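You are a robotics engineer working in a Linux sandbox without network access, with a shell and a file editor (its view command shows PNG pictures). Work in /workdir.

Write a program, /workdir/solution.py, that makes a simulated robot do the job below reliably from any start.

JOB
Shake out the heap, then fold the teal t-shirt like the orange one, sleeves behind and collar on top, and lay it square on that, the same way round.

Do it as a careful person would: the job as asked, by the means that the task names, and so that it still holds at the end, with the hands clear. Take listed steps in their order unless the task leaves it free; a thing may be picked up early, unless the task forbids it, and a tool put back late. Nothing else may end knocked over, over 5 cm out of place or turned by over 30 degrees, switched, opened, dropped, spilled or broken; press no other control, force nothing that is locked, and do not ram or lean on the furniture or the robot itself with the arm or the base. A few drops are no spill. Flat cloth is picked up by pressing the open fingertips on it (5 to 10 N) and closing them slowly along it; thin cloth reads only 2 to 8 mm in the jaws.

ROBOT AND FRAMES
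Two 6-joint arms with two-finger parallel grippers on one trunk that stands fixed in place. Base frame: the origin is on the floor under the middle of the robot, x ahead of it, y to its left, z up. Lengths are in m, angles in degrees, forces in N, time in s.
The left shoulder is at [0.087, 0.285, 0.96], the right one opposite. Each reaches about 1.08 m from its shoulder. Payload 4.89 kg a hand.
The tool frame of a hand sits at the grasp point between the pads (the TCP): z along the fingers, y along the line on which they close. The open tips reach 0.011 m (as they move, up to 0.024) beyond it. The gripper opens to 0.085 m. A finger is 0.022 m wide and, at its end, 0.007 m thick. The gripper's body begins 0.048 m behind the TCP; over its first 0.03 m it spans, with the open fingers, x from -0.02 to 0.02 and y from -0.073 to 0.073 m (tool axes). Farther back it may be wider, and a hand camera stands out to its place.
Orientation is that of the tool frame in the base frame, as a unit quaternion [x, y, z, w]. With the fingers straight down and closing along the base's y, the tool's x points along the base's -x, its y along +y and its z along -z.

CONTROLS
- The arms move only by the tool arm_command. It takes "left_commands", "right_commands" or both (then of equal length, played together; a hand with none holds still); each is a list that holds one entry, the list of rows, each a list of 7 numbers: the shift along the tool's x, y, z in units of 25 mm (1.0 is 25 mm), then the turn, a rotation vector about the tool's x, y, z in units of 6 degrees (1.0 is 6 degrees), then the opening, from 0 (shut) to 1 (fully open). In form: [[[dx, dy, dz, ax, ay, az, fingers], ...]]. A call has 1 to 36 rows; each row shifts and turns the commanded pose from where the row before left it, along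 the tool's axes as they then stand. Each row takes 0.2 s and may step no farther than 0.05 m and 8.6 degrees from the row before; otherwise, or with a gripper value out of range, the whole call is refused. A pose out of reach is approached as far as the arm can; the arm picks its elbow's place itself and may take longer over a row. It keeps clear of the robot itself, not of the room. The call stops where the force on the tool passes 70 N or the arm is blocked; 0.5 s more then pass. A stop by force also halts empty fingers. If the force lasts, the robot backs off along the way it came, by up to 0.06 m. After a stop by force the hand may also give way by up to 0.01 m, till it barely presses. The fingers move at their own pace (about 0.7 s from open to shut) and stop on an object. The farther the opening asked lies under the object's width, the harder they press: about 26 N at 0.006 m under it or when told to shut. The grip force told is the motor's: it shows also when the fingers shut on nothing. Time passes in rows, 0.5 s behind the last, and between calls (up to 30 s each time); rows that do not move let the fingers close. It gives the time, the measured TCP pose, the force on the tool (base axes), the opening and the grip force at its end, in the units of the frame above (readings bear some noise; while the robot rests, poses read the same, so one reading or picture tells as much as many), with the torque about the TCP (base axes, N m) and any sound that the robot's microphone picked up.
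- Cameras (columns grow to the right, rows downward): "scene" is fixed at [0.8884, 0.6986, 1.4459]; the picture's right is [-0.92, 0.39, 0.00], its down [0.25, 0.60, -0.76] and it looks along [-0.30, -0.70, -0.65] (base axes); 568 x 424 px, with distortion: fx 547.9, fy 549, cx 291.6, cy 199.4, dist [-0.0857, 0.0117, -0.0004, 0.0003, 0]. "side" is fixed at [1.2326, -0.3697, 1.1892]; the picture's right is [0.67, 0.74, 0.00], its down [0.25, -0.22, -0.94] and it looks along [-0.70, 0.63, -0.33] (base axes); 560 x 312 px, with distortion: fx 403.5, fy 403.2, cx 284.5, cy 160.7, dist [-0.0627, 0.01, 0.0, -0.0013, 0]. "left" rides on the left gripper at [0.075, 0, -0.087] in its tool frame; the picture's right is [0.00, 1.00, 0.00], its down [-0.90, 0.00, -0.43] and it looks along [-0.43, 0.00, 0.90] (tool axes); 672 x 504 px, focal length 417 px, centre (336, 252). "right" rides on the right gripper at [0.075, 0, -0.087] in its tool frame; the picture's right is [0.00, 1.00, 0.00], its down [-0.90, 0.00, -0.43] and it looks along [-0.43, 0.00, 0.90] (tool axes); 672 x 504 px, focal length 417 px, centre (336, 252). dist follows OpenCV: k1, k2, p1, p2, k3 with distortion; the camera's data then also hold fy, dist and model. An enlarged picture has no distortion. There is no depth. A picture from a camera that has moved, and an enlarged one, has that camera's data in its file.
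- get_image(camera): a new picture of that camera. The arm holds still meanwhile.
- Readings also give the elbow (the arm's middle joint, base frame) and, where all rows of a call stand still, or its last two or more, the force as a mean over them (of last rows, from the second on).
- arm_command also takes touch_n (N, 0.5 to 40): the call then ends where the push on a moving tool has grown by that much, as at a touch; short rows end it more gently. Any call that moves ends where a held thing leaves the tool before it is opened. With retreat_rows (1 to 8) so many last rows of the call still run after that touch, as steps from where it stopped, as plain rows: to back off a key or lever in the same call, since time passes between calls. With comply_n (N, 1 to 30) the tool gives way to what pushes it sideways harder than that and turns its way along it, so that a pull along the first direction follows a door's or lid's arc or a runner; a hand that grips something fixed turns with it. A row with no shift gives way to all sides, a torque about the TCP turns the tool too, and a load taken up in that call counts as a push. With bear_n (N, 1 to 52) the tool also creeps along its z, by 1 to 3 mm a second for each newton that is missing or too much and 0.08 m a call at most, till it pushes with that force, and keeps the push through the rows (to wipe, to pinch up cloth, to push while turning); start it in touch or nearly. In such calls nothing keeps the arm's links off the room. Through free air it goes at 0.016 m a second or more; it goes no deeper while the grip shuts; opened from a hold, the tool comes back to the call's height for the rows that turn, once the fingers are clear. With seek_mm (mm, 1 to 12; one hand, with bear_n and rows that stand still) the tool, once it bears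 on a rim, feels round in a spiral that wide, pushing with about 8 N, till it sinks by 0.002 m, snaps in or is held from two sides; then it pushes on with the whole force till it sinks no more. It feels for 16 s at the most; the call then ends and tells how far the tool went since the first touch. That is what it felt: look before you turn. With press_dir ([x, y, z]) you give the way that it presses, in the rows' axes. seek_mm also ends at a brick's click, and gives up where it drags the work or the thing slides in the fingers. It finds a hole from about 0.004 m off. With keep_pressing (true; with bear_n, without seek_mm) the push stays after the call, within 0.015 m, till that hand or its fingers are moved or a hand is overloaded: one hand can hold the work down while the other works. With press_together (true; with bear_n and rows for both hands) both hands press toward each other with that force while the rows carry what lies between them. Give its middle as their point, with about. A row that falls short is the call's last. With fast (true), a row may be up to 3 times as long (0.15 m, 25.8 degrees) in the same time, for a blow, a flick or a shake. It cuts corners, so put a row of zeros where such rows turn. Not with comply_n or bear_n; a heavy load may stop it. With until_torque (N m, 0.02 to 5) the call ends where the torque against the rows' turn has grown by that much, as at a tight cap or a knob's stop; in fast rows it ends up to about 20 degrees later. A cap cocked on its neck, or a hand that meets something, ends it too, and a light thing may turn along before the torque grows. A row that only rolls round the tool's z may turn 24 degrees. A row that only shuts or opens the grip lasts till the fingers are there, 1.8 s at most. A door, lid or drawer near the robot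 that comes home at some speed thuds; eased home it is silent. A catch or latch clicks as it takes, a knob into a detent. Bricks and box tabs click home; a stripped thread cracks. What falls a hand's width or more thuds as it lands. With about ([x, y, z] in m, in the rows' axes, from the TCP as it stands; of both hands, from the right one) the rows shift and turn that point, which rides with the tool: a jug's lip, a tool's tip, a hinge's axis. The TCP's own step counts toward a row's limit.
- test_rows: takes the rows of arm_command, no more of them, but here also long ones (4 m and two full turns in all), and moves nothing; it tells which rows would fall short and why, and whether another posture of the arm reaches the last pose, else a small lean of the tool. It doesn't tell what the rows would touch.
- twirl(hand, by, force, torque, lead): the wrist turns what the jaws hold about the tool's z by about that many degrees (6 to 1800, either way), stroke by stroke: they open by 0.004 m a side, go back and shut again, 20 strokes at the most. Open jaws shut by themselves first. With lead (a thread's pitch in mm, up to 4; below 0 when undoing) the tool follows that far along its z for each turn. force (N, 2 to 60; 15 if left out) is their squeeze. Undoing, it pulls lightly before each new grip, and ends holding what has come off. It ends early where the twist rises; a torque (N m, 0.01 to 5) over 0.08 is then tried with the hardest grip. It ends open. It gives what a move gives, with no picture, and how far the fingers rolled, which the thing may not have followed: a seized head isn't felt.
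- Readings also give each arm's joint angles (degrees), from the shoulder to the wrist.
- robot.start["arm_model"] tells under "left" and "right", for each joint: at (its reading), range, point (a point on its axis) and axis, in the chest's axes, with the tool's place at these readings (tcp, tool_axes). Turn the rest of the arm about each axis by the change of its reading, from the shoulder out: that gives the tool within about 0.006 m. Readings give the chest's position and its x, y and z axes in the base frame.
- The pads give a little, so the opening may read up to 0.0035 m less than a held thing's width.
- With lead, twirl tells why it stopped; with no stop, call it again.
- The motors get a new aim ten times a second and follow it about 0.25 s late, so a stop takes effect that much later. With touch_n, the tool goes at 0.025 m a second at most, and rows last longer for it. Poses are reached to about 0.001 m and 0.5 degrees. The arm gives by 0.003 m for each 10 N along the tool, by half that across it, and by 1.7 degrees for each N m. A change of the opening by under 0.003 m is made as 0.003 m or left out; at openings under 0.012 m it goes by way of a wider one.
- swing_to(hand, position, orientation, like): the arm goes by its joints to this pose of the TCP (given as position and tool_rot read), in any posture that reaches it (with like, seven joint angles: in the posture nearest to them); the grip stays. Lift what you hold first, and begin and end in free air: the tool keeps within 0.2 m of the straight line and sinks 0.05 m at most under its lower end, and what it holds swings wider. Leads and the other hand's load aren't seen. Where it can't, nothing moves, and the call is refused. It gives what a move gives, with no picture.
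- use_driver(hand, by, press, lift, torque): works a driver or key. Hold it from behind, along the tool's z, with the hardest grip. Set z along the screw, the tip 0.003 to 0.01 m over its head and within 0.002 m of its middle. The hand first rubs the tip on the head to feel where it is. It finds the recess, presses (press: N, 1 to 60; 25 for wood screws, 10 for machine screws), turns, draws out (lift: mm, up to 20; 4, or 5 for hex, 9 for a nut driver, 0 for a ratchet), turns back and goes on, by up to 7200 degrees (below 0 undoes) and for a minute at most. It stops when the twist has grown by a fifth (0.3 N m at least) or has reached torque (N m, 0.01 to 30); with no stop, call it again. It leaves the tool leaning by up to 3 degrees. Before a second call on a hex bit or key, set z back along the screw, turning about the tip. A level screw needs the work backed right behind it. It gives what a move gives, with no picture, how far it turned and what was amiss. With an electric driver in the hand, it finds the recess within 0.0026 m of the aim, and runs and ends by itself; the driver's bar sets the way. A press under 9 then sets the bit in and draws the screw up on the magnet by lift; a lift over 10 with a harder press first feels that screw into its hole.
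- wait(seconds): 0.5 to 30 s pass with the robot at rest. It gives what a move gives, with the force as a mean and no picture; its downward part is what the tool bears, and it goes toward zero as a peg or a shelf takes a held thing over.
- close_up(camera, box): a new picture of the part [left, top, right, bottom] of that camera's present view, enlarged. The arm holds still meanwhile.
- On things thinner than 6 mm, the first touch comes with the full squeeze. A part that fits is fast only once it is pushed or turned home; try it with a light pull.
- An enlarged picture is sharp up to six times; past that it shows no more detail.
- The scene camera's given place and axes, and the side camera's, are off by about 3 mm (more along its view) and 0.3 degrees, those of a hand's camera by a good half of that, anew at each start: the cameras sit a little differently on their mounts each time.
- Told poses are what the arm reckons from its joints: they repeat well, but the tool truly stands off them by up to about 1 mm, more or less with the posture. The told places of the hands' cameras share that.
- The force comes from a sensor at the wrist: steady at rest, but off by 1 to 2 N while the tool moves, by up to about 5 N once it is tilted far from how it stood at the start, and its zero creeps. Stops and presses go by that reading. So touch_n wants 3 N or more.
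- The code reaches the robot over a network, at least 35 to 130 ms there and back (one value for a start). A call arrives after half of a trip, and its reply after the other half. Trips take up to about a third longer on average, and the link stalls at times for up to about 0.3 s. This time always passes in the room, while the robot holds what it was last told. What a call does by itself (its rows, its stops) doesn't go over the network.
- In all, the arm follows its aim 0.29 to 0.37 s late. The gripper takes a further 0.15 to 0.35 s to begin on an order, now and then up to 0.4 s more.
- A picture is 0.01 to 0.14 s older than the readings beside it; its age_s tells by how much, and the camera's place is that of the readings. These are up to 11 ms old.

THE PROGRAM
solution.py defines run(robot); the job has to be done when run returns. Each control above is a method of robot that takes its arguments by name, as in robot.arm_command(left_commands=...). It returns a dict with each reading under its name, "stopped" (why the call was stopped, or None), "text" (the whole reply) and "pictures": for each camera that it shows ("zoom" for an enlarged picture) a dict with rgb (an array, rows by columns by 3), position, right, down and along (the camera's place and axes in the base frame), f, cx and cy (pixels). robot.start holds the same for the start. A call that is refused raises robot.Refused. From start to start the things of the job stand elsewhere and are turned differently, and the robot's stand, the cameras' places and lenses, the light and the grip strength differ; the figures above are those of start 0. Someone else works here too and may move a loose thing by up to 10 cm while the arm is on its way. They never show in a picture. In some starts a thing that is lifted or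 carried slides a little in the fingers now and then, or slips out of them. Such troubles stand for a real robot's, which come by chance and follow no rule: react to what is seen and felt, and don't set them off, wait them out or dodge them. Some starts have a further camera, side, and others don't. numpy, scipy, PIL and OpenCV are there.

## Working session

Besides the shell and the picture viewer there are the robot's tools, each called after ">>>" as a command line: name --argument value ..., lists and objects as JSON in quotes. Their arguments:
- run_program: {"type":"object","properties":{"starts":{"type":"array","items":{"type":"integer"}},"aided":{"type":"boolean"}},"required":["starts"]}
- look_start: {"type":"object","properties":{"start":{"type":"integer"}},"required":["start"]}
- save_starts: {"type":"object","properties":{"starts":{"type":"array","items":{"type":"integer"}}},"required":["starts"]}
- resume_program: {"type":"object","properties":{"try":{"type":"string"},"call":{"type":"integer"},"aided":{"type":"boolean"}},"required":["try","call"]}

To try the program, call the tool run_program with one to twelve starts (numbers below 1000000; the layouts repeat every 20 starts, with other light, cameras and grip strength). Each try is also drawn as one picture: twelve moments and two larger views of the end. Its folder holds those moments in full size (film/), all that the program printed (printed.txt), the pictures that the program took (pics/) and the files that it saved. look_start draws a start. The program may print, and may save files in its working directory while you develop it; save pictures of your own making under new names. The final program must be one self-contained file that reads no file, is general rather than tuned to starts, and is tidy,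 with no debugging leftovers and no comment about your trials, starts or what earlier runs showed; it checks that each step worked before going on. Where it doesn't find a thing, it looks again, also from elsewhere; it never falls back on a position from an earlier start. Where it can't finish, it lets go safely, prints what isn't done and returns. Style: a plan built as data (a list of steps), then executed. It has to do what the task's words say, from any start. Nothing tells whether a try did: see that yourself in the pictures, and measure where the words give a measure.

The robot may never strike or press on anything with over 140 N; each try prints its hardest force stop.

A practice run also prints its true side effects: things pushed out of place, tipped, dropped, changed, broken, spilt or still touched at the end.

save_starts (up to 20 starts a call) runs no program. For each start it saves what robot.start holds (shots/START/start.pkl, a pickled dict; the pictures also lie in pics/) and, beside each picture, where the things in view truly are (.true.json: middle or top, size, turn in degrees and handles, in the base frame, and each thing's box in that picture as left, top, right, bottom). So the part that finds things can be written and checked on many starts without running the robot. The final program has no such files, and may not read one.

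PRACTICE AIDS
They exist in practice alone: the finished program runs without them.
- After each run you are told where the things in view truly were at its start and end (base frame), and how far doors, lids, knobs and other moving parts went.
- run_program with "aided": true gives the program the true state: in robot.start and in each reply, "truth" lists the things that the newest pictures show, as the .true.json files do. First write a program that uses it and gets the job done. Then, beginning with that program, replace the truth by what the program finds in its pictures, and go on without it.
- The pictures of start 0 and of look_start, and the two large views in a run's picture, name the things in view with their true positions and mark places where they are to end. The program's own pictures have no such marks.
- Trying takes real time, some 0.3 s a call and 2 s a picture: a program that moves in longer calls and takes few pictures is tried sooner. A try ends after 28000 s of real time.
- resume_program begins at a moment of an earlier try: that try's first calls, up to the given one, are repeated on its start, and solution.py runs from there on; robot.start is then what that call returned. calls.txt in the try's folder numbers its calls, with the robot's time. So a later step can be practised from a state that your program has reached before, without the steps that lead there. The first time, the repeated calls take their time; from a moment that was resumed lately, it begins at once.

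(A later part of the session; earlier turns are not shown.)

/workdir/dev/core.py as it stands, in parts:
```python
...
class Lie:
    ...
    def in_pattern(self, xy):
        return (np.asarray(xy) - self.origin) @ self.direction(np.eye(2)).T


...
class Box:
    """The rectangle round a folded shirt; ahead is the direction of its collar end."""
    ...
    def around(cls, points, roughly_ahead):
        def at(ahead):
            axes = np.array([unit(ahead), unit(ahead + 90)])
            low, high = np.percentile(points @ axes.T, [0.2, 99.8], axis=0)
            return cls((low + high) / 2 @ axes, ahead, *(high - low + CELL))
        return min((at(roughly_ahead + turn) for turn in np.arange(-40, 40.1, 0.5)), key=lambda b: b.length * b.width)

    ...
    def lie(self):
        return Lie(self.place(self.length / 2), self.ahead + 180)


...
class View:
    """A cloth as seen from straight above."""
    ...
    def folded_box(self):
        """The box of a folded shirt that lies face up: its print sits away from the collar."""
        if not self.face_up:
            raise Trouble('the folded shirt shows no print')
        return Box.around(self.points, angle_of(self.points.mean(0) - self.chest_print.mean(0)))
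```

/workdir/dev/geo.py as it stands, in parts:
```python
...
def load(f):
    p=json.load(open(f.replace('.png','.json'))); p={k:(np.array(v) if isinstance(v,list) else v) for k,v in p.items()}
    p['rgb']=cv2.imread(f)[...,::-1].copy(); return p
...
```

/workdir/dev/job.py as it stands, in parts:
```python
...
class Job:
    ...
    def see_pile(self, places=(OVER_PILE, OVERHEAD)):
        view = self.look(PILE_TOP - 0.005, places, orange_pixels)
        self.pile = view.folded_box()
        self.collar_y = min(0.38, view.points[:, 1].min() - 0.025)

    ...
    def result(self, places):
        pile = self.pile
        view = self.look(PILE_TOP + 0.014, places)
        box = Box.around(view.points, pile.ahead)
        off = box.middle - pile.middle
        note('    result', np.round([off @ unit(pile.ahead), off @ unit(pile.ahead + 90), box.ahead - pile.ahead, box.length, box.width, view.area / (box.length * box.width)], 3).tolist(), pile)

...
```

View /workdir/mine/m.png

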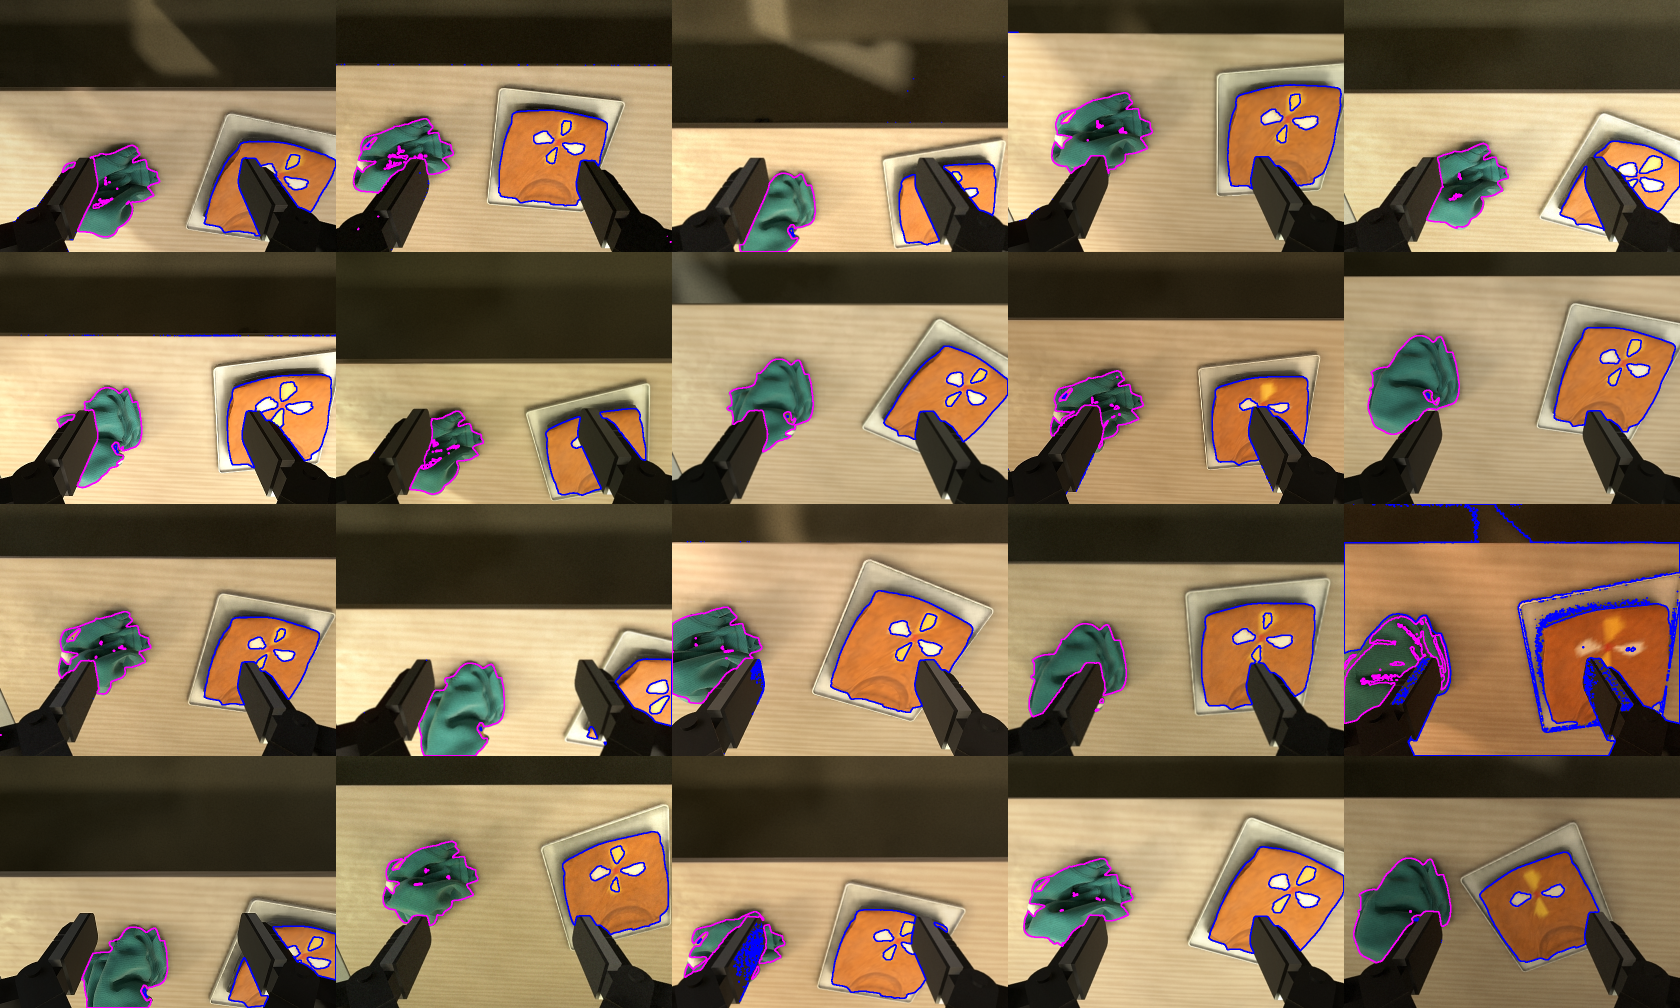

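>>> save_starts --starts '[920,921,922,923,924,925,926,927,928,929,930,931,932,933,934,935,936,937,938,939]'

```text
shots/920: start.pkl, pics/000_scene.true.json, pics/000_right.true.json, pics/000_left.true.json, pics/000_side.true.json
shots/921: start.pkl, pics/000_scene.true.json, pics/000_right.true.json, pics/000_left.true.json, pics/000_side.true.json
shots/922: start.pkl, pics/000_scene.true.json, pics/000_right.true.json, pics/000_left.true.json, pics/000_side.true.json
shots/923: start.pkl, pics/000_scene.true.json, pics/000_right.true.json, pics/000_left.true.json, pics/000_side.true.json
shots/924: start.pkl, pics/000_scene.true.json, pics/000_right.true.json, pics/000_left.true.json, pics/000_side.true.json
shots/925: start.pkl, pics/000_scene.true.json, pics/000_right.true.json, pics/000_left.true.json, pics/000_side.true.json
shots/926: start.pkl, pics/000_scene.true.json, pics/000_right.true.json, pics/000_left.true.json, pics/000_side.true.json
shots/927: start.pkl, pics/000_scene.true.json, pics/000_right.true.json, pics/000_left.true.json, pics/000_side.true.json
shots/928: start.pkl, pics/000_scene.true.json, pics/000_right.true.json, pics/000_left.true.json, pics/000_side.true.json
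shots/929: start.pkl, pics/000_scene.true.json, pics/000_right.true.json, pics/000_left.true.json, pics/000_side.true.json
shots/930: start.pkl, pics/000_scene.true.json, pics/000_right.true.json, pics/000_left.true.json, pics/000_side.true.json
shots/931: start.pkl, pics/000_scene.true.json, pics/000_right.true.json, pics/000_left.true.json, pics/000_side.true.json
shots/932: start.pkl, pics/000_scene.true.json, pics/000_right.true.json, pics/000_left.true.json, pics/000_side.true.json
shots/933: start.pkl, pics/000_scene.true.json, pics/000_right.true.json, pics/000_left.true.json, pics/000_side.true.json
shots/934: start.pkl, pics/000_scene.true.json, pics/000_right.true.json, pics/000_left.true.json, pics/000_side.true.json
shots/935: start.pkl, pics/000_scene.true.json, pics/000_right.true.json, pics/000_left.true.json, pics/000_side.true.json
shots/936: start.pkl, pics/000_scene.true.json, pics/000_right.true.json, pics/000_left.true.json, pics/000_side.true.json
shots/937: start.pkl, pics/000_scene.true.json, pics/000_right.true.json, pics/000_left.true.json, pics/000_side.true.json
shots/938: start.pkl, pics/000_scene.true.json, pics/000_right.true.json, pics/000_left.true.json, pics/000_side.true.json
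shots/939: start.pkl, pics/000_scene.true.json, pics/000_right.true.json, pics/000_left.true.json, pics/000_side.true.json
```

>>> save_starts --starts '[940,941,942,943,944,945,946,947,948,949,950,951,952,953,954,955,956,957,958,959]'

```text
shots/940: start.pkl, pics/000_scene.true.json, pics/000_right.true.json, pics/000_left.true.json, pics/000_side.true.json
shots/941: start.pkl, pics/000_scene.true.json, pics/000_right.true.json, pics/000_left.true.json, pics/000_side.true.json
shots/942: start.pkl, pics/000_scene.true.json, pics/000_right.true.json, pics/000_left.true.json, pics/000_side.true.json
shots/943: start.pkl, pics/000_scene.true.json, pics/000_right.true.json, pics/000_left.true.json, pics/000_side.true.json
shots/944: start.pkl, pics/000_scene.true.json, pics/000_right.true.json, pics/000_left.true.json, pics/000_side.true.json
shots/945: start.pkl, pics/000_scene.true.json, pics/000_right.true.json, pics/000_left.true.json, pics/000_side.true.json
shots/946: start.pkl, pics/000_scene.true.json, pics/000_right.true.json, pics/000_left.true.json, pics/000_side.true.json
shots/947: start.pkl, pics/000_scene.true.json, pics/000_right.true.json, pics/000_left.true.json, pics/000_side.true.json
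shots/948: start.pkl, pics/000_scene.true.json, pics/000_right.true.json, pics/000_left.true.json, pics/000_side.true.json
shots/949: start.pkl, pics/000_scene.true.json, pics/000_right.true.json, pics/000_left.true.json, pics/000_side.true.json
shots/950: start.pkl, pics/000_scene.true.json, pics/000_right.true.json, pics/000_left.true.json, pics/000_side.true.json
shots/951: start.pkl, pics/000_scene.true.json, pics/000_right.true.json, pics/000_left.true.json, pics/000_side.true.json
shots/952: start.pkl, pics/000_scene.true.json, pics/000_right.true.json, pics/000_left.true.json, pics/000_side.true.json
shots/953: start.pkl, pics/000_scene.true.json, pics/000_right.true.json, pics/000_left.true.json, pics/000_side.true.json
shots/954: start.pkl, pics/000_scene.true.json, pics/000_right.true.json, pics/000_left.true.json, pics/000_side.true.json
shots/955: start.pkl, pics/000_scene.true.json, pics/000_right.true.json, pics/000_left.true.json, pics/000_side.true.json
shots/956: start.pkl, pics/000_scene.true.json, pics/000_right.true.json, pics/000_left.true.json, pics/000_side.true.json
shots/957: start.pkl, pics/000_scene.true.json, pics/000_right.true.json, pics/000_left.true.json, pics/000_side.true.json
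shots/958: start.pkl, pics/000_scene.true.json, pics/000_right.true.json, pics/000_left.true.json, pics/000_side.true.json
shots/959: start.pkl, pics/000_scene.true.json, pics/000_right.true.json, pics/000_left.true.json, pics/000_side.true.json
```

>>> save_starts --starts '[960,961,962,963,964,965,966,967,968,969,970,971,972,973,974,975,976,977,978,979]'

```text
shots/960: start.pkl, pics/000_scene.true.json, pics/000_right.true.json, pics/000_left.true.json, pics/000_side.true.json
shots/961: start.pkl, pics/000_scene.true.json, pics/000_right.true.json, pics/000_left.true.json, pics/000_side.true.json
shots/962: start.pkl, pics/000_scene.true.json, pics/000_right.true.json, pics/000_left.true.json, pics/000_side.true.json
shots/963: start.pkl, pics/000_scene.true.json, pics/000_right.true.json, pics/000_left.true.json, pics/000_side.true.json
shots/964: start.pkl, pics/000_scene.true.json, pics/000_right.true.json, pics/000_left.true.json, pics/000_side.true.json
shots/965: start.pkl, pics/000_scene.true.json, pics/000_right.true.json, pics/000_left.true.json, pics/000_side.true.json
shots/966: start.pkl, pics/000_scene.true.json, pics/000_right.true.json, pics/000_left.true.json, pics/000_side.true.json
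shots/967: start.pkl, pics/000_scene.true.json, pics/000_right.true.json, pics/000_left.true.json, pics/000_side.true.json
shots/968: start.pkl, pics/000_scene.true.json, pics/000_right.true.json, pics/000_left.true.json, pics/000_side.true.json
shots/969: start.pkl, pics/000_scene.true.json, pics/000_right.true.json, pics/000_left.true.json, pics/000_side.true.json
shots/970: start.pkl, pics/000_scene.true.json, pics/000_right.true.json, pics/000_left.true.json, pics/000_side.true.json
shots/971: start.pkl, pics/000_scene.true.json, pics/000_right.true.json, pics/000_left.true.json, pics/000_side.true.json
shots/972: start.pkl, pics/000_scene.true.json, pics/000_right.true.json, pics/000_left.true.json, pics/000_side.true.json
shots/973: start.pkl, pics/000_scene.true.json, pics/000_right.true.json, pics/000_left.true.json, pics/000_side.true.json
shots/974: start.pkl, pics/000_scene.true.json, pics/000_right.true.json, pics/000_left.true.json, pics/000_side.true.json
shots/975: start.pkl, pics/000_scene.true.json, pics/000_right.true.json, pics/000_left.true.json, pics/000_side.true.json
shots/976: start.pkl, pics/000_scene.true.json, pics/000_right.true.json, pics/000_left.true.json, pics/000_side.true.json
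shots/977: start.pkl, pics/000_scene.true.json, pics/000_right.true.json, pics/000_left.true.json, pics/000_side.true.json
shots/978: start.pkl, pics/000_scene.true.json, pics/000_right.true.json, pics/000_left.true.json, pics/000_side.true.json
shots/979: start.pkl, pics/000_scene.true.json, pics/000_right.true.json, pics/000_left.true.json, pics/000_side.true.json
```

```bash
cd /workdir && cat > mine/col2.py <<'E'
import sys,pickle,json; sys.path.insert(0,'dev'); import cv2,numpy as np
G={'note':lambda *a:None}; exec(open('dev/core.py').read(),G)
R=[]
for k in list(range(20))+list(range(900,980)):
    S=pickle.load(open(f'shots/{k}/start.pkl','rb'))
    for cam in ('left','right'):
        p=S['pictures'][cam]; r,g,b=G['channels'](p)
        t=(g>1.15*r)&(b>.9*r); T=G['largest_patch'](t); er=lambda m: cv2.erode(m.astype('u1'),np.ones((9,9),'u1'))>0
        m=er(T)&t
        wood=(g>.6*np.percentile(g,90))&(r/g>.97)&(g/b>1.15)
        w=np.median((r/g)[wood]),np.median((g/b)[wood]),np.median(g[wood])
        tl=(np.percentile((g/r)[m],[5,50]).tolist()+np.percentile((b/g)[m],[5,50,95]).tolist()) if m.sum()>2000 else [np.nan]*5
        R.append((k,cam=='right',*w,*tl,(p['rgb'].max(2)>=254).mean()))
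R=np.array(R); np.set_printoptions(precision=2,suppress=True,linewidth=150)
print('k right wood r/g g/b g | teal g/r 5 50 b/g 5 50 95 | clipped')
for c in (2,3,4,6,8,10):
    o=np.argsort(np.nan_to_num(R[:,c],nan=np.nanmedian(R[:,c]))); print('col',c); print(R[o[[0,1,2,-3,-2,-1]]])
E
python3 mine/col2.py
```

```text
k right wood r/g g/b g | teal g/r 5 50 b/g 5 50 95 | clipped
col 2
[[955.     1.     0.99   1.19 194.     1.57   1.95   0.74   0.82   0.85   0.  ]
 [967.     1.     0.99   1.28 163.     1.61   1.95   0.82   0.87   0.93   0.  ]
 [942.     1.     1.     1.19 168.     1.59   1.94   0.8    0.84   0.87   0.  ]
 [908.     0.     1.22   1.41 155.     1.38   1.73   0.73   0.8    0.83   0.  ]
 [969.     0.     1.27   1.38 174.     1.4    1.65   0.76   0.81   0.83   0.01]
 [914.     0.     1.39   1.57 124.     1.38   1.56   0.64   0.73   0.75   0.  ]]
col 3
[[936.     1.     1.03   1.18 237.     1.42   1.72   0.8    0.84   0.86   0.11]
 [969.     1.     1.07   1.18 222.     1.45   1.77   0.78   0.84   0.87   0.16]
 [955.     1.     0.99   1.19 194.     1.57   1.95   0.74   0.82   0.85   0.  ]
 [  9.     0.     1.15   1.42 131.     1.6    1.89   0.71   0.8    0.83   0.  ]
 [937.     0.     1.12   1.46 132.     1.52   1.93   0.63   0.78   0.81   0.  ]
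 [914.     0.     1.39   1.57 124.     1.38   1.56   0.64   0.73   0.75   0.  ]]
col 4
[[932.     1.     1.08   1.26 109.     1.44   1.77   0.77   0.81   0.84   0.  ]
 [919.     0.     1.17   1.37 123.     1.54   1.9    0.79   0.84   0.86   0.  ]
 [914.     0.     1.39   1.57 124.     1.38   1.56   0.64   0.73   0.75   0.  ]
 [936.     1.     1.03   1.18 237.     1.42   1.72   0.8    0.84   0.86   0.11]
 [918.     1.     1.01   1.2  244.     1.46   1.8    0.78   0.82   0.85   0.16]
 [964.     1.     1.01   1.2  244.     1.41   1.66   0.85   0.88   0.95   0.28]]
col 6
[[914.     0.     1.39   1.57 124.     1.38   1.56   0.64   0.73   0.75   0.  ]
 [912.     1.     1.09   1.24 204.     1.31   1.59   0.81   0.84   0.86   0.09]
 [969.     0.     1.27   1.38 174.     1.4    1.65   0.76   0.81   0.83   0.01]
 [921.     1.     1.03   1.29 152.     1.57   2.04   0.84   0.9    0.97   0.  ]
 [955.     0.     1.06   1.26 185.     1.71   2.04   0.85   0.89   0.9    0.  ]
 [  2.     0.     1.07   1.29 135.     1.7    2.11   0.85   0.92   0.94   0.  ]]
col 8
[[914.     0.     1.39   1.57 124.     1.38   1.56   0.64   0.73   0.75   0.  ]
 [970.     1.     1.01   1.24 137.     1.5    1.89   0.73   0.78   0.81   0.  ]
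 [906.     0.     1.12   1.4  178.     1.5    1.81   0.62   0.78   0.82   0.  ]
 [  2.     0.     1.07   1.29 135.     1.7    2.11   0.85   0.92   0.94   0.  ]
 [953.     0.     1.11   1.25 156.     1.6    1.95   0.87   0.93   0.95   0.  ]
 [924.     0.     1.09   1.21 161.     1.65   1.97   0.86   0.94   0.98   0.  ]]
col 10
[[  1.     1.     1.08   1.29 151.     1.54   1.89   0.67   0.83   0.87   0.  ]
 [  2.     0.     1.07   1.29 135.     1.7    2.11   0.85   0.92   0.94   0.  ]
 [  2.     1.     1.08   1.29 136.     1.56   1.97   0.78   0.84   0.9    0.  ]
 [918.     1.     1.01   1.2  244.     1.46   1.8    0.78   0.82   0.85   0.16]
 [969.     1.     1.07   1.18 222.     1.45   1.77   0.78   0.84   0.87   0.16]
 [964.     1.     1.01   1.2  244.     1.41   1.66   0.85   0.88   0.95   0.28]]
```

```bash
cd /workdir && cat > mine/fc.py <<'E'
import sys,glob,re; sys.path.insert(0,'dev'); import geo,cv2,numpy as np
G={'note':lambda *a:None}; exec(open('dev/core.py').read(),G); globals().update({k:v for k,v in G.items() if not k.startswith('__')})
np.set_printoptions(precision=3,suppress=True,linewidth=170)
for s in sys.argv[2:]:
    d=f'runs/{sys.argv[1]}_start{s}/'
    ps=sorted(glob.glob(d+'c*see_pile.look_left.png')); rs=sorted(glob.glob(d+'c*result.look_left.png'))
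    vs=[View(geo.load(f),orange_pixels,.78) for f in ps]; bs=[v.folded_box() for v in vs]
    print(s,'piles',' '.join(str(np.array([*b.middle,b.ahead])) for b in bs),[len(v.chest_print) for v in vs])
    if not rs: continue
    pile=bs[-1]; p=geo.load(rs[0]); v=View(p,teal_pixels,.799); uv=pile.lie().in_pattern(v.points)-[0,pile.length/2]
    hull=cv2.convexHull(v.points.astype('f4')); b=Box.around(v.points,pile.ahead)
    ov=(pile.lie().in_pattern(vs[-1].chest_print)).mean(0)
    print('    u',np.percentile(uv[:,0],[.2,99.8]),'v',np.percentile(uv[:,1],[.2,99.8]),'size',np.array([b.length,b.width,b.ahead-pile.ahead]),'hull',round(cv2.contourArea(hull)/(b.length*b.width),3),'print',len(v.chest_print),b.lie().in_pattern(v.chest_print).mean(0) if len(v.chest_print) else '', 'orange',ov,np.array([pile.length,pile.width]),round(cv2.contourArea(cv2.convexHull(vs[-1].points.astype('f4')))/(pile.length*pile.width),3))
E
python3 mine/fc.py 018 19 11 18 7 8 17 4 9 14 2 15
```

```text
19 piles [ 0.8    0.532 28.119] [ 0.8    0.532 27.563] [0.751 0.234 1.244] [726, 739, 748]
    u [-0.106  0.115] v [-0.106  0.12 ] size [ 0.226  0.222 -1.5  ] hull 0.967 print 826 [0.007 0.162] orange [-0.006  0.163] [0.226 0.203] 0.938
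11 piles [  0.785   0.628 -13.432] [  0.785   0.629 -14.481] [ 0.74   0.237 -5.979] [349, 331, 363]
    u [-0.121  0.11 ] v [-0.097  0.124] size [ 0.222  0.224 -5.   ] hull 0.961 print 826 [0.007 0.153] orange [-0.008  0.165] [0.231 0.207] 0.943
18 piles [  0.78    0.613 -18.737] [  0.78    0.613 -19.303] [ 0.741  0.238 -5.065] [349, 345, 354]
    u [-0.109  0.106] v [-0.117  0.116] size [0.234 0.217 0.   ] hull 0.922 print 0  orange [-0.009  0.165] [0.23  0.208] 0.936
7 piles [  0.781   0.629 -27.138] [  0.781   0.629 -27.363] [ 0.737  0.236 -5.519] [426, 421, 399]
    u [-0.106  0.12 ] v [-0.115  0.114] size [ 0.228  0.229 -1.   ] hull 0.927 print 2 [-0.031  0.144] orange [-0.008  0.164] [0.228 0.205] 0.938
8 piles [0.804 0.593 8.177] [0.803 0.593 8.43 ] [0.745 0.237 2.352] [781, 815, 665]
    u [-0.11   0.104] v [-0.125  0.102] size [ 0.229  0.212 -3.5  ] hull 0.942 print 0  orange [-0.007  0.164] [0.228 0.204] 0.938
17 piles [  0.785   0.554 -13.601] [  0.784   0.555 -13.693] [ 0.742  0.24  -6.494] [559, 376, 454]
    u [-0.111  0.106] v [-0.118  0.121] size [ 0.24   0.216 -3.5  ] hull 0.935 print 0  orange [-0.007  0.162] [0.23  0.207] 0.936
4 piles [  0.789   0.575 -20.492] [  0.787   0.577 -19.669] [ 0.74   0.234 -5.56 ] [742, 711, 663]
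    u [-0.119  0.112] v [-0.083  0.127] size [ 0.214  0.231 -2.5  ] hull 0.892 print 1 [-0.038  0.136] orange [-0.007  0.163] [0.227 0.204] 0.941
9 piles [  0.785   0.66  -10.572] [  0.786   0.66  -10.484] [ 0.74   0.236 -6.135] [373, 366, 377]
    u [-0.136  0.104] v [-0.094  0.142] size [  0.231   0.22  -12.   ] hull 0.927 print 0  orange [-0.007  0.166] [0.229 0.206] 0.937
14 piles [ 0.782  0.607 12.157] [ 0.782  0.607 12.414] [0.747 0.234 3.319] [618, 597, 505]
    u [-0.096  0.265] v [-0.092  0.2  ] size [ 0.409  0.196 39.   ] hull 0.819 print 0  orange [-0.008  0.165] [0.23  0.206] 0.938
2 piles [ 0.761  0.633 11.814] [ 0.761  0.633 11.062] [0.742 0.238 3.253] [717, 715, 660]
15 piles [  0.783   0.583 -10.892] [  0.783   0.584 -11.026] [576, 511]
```

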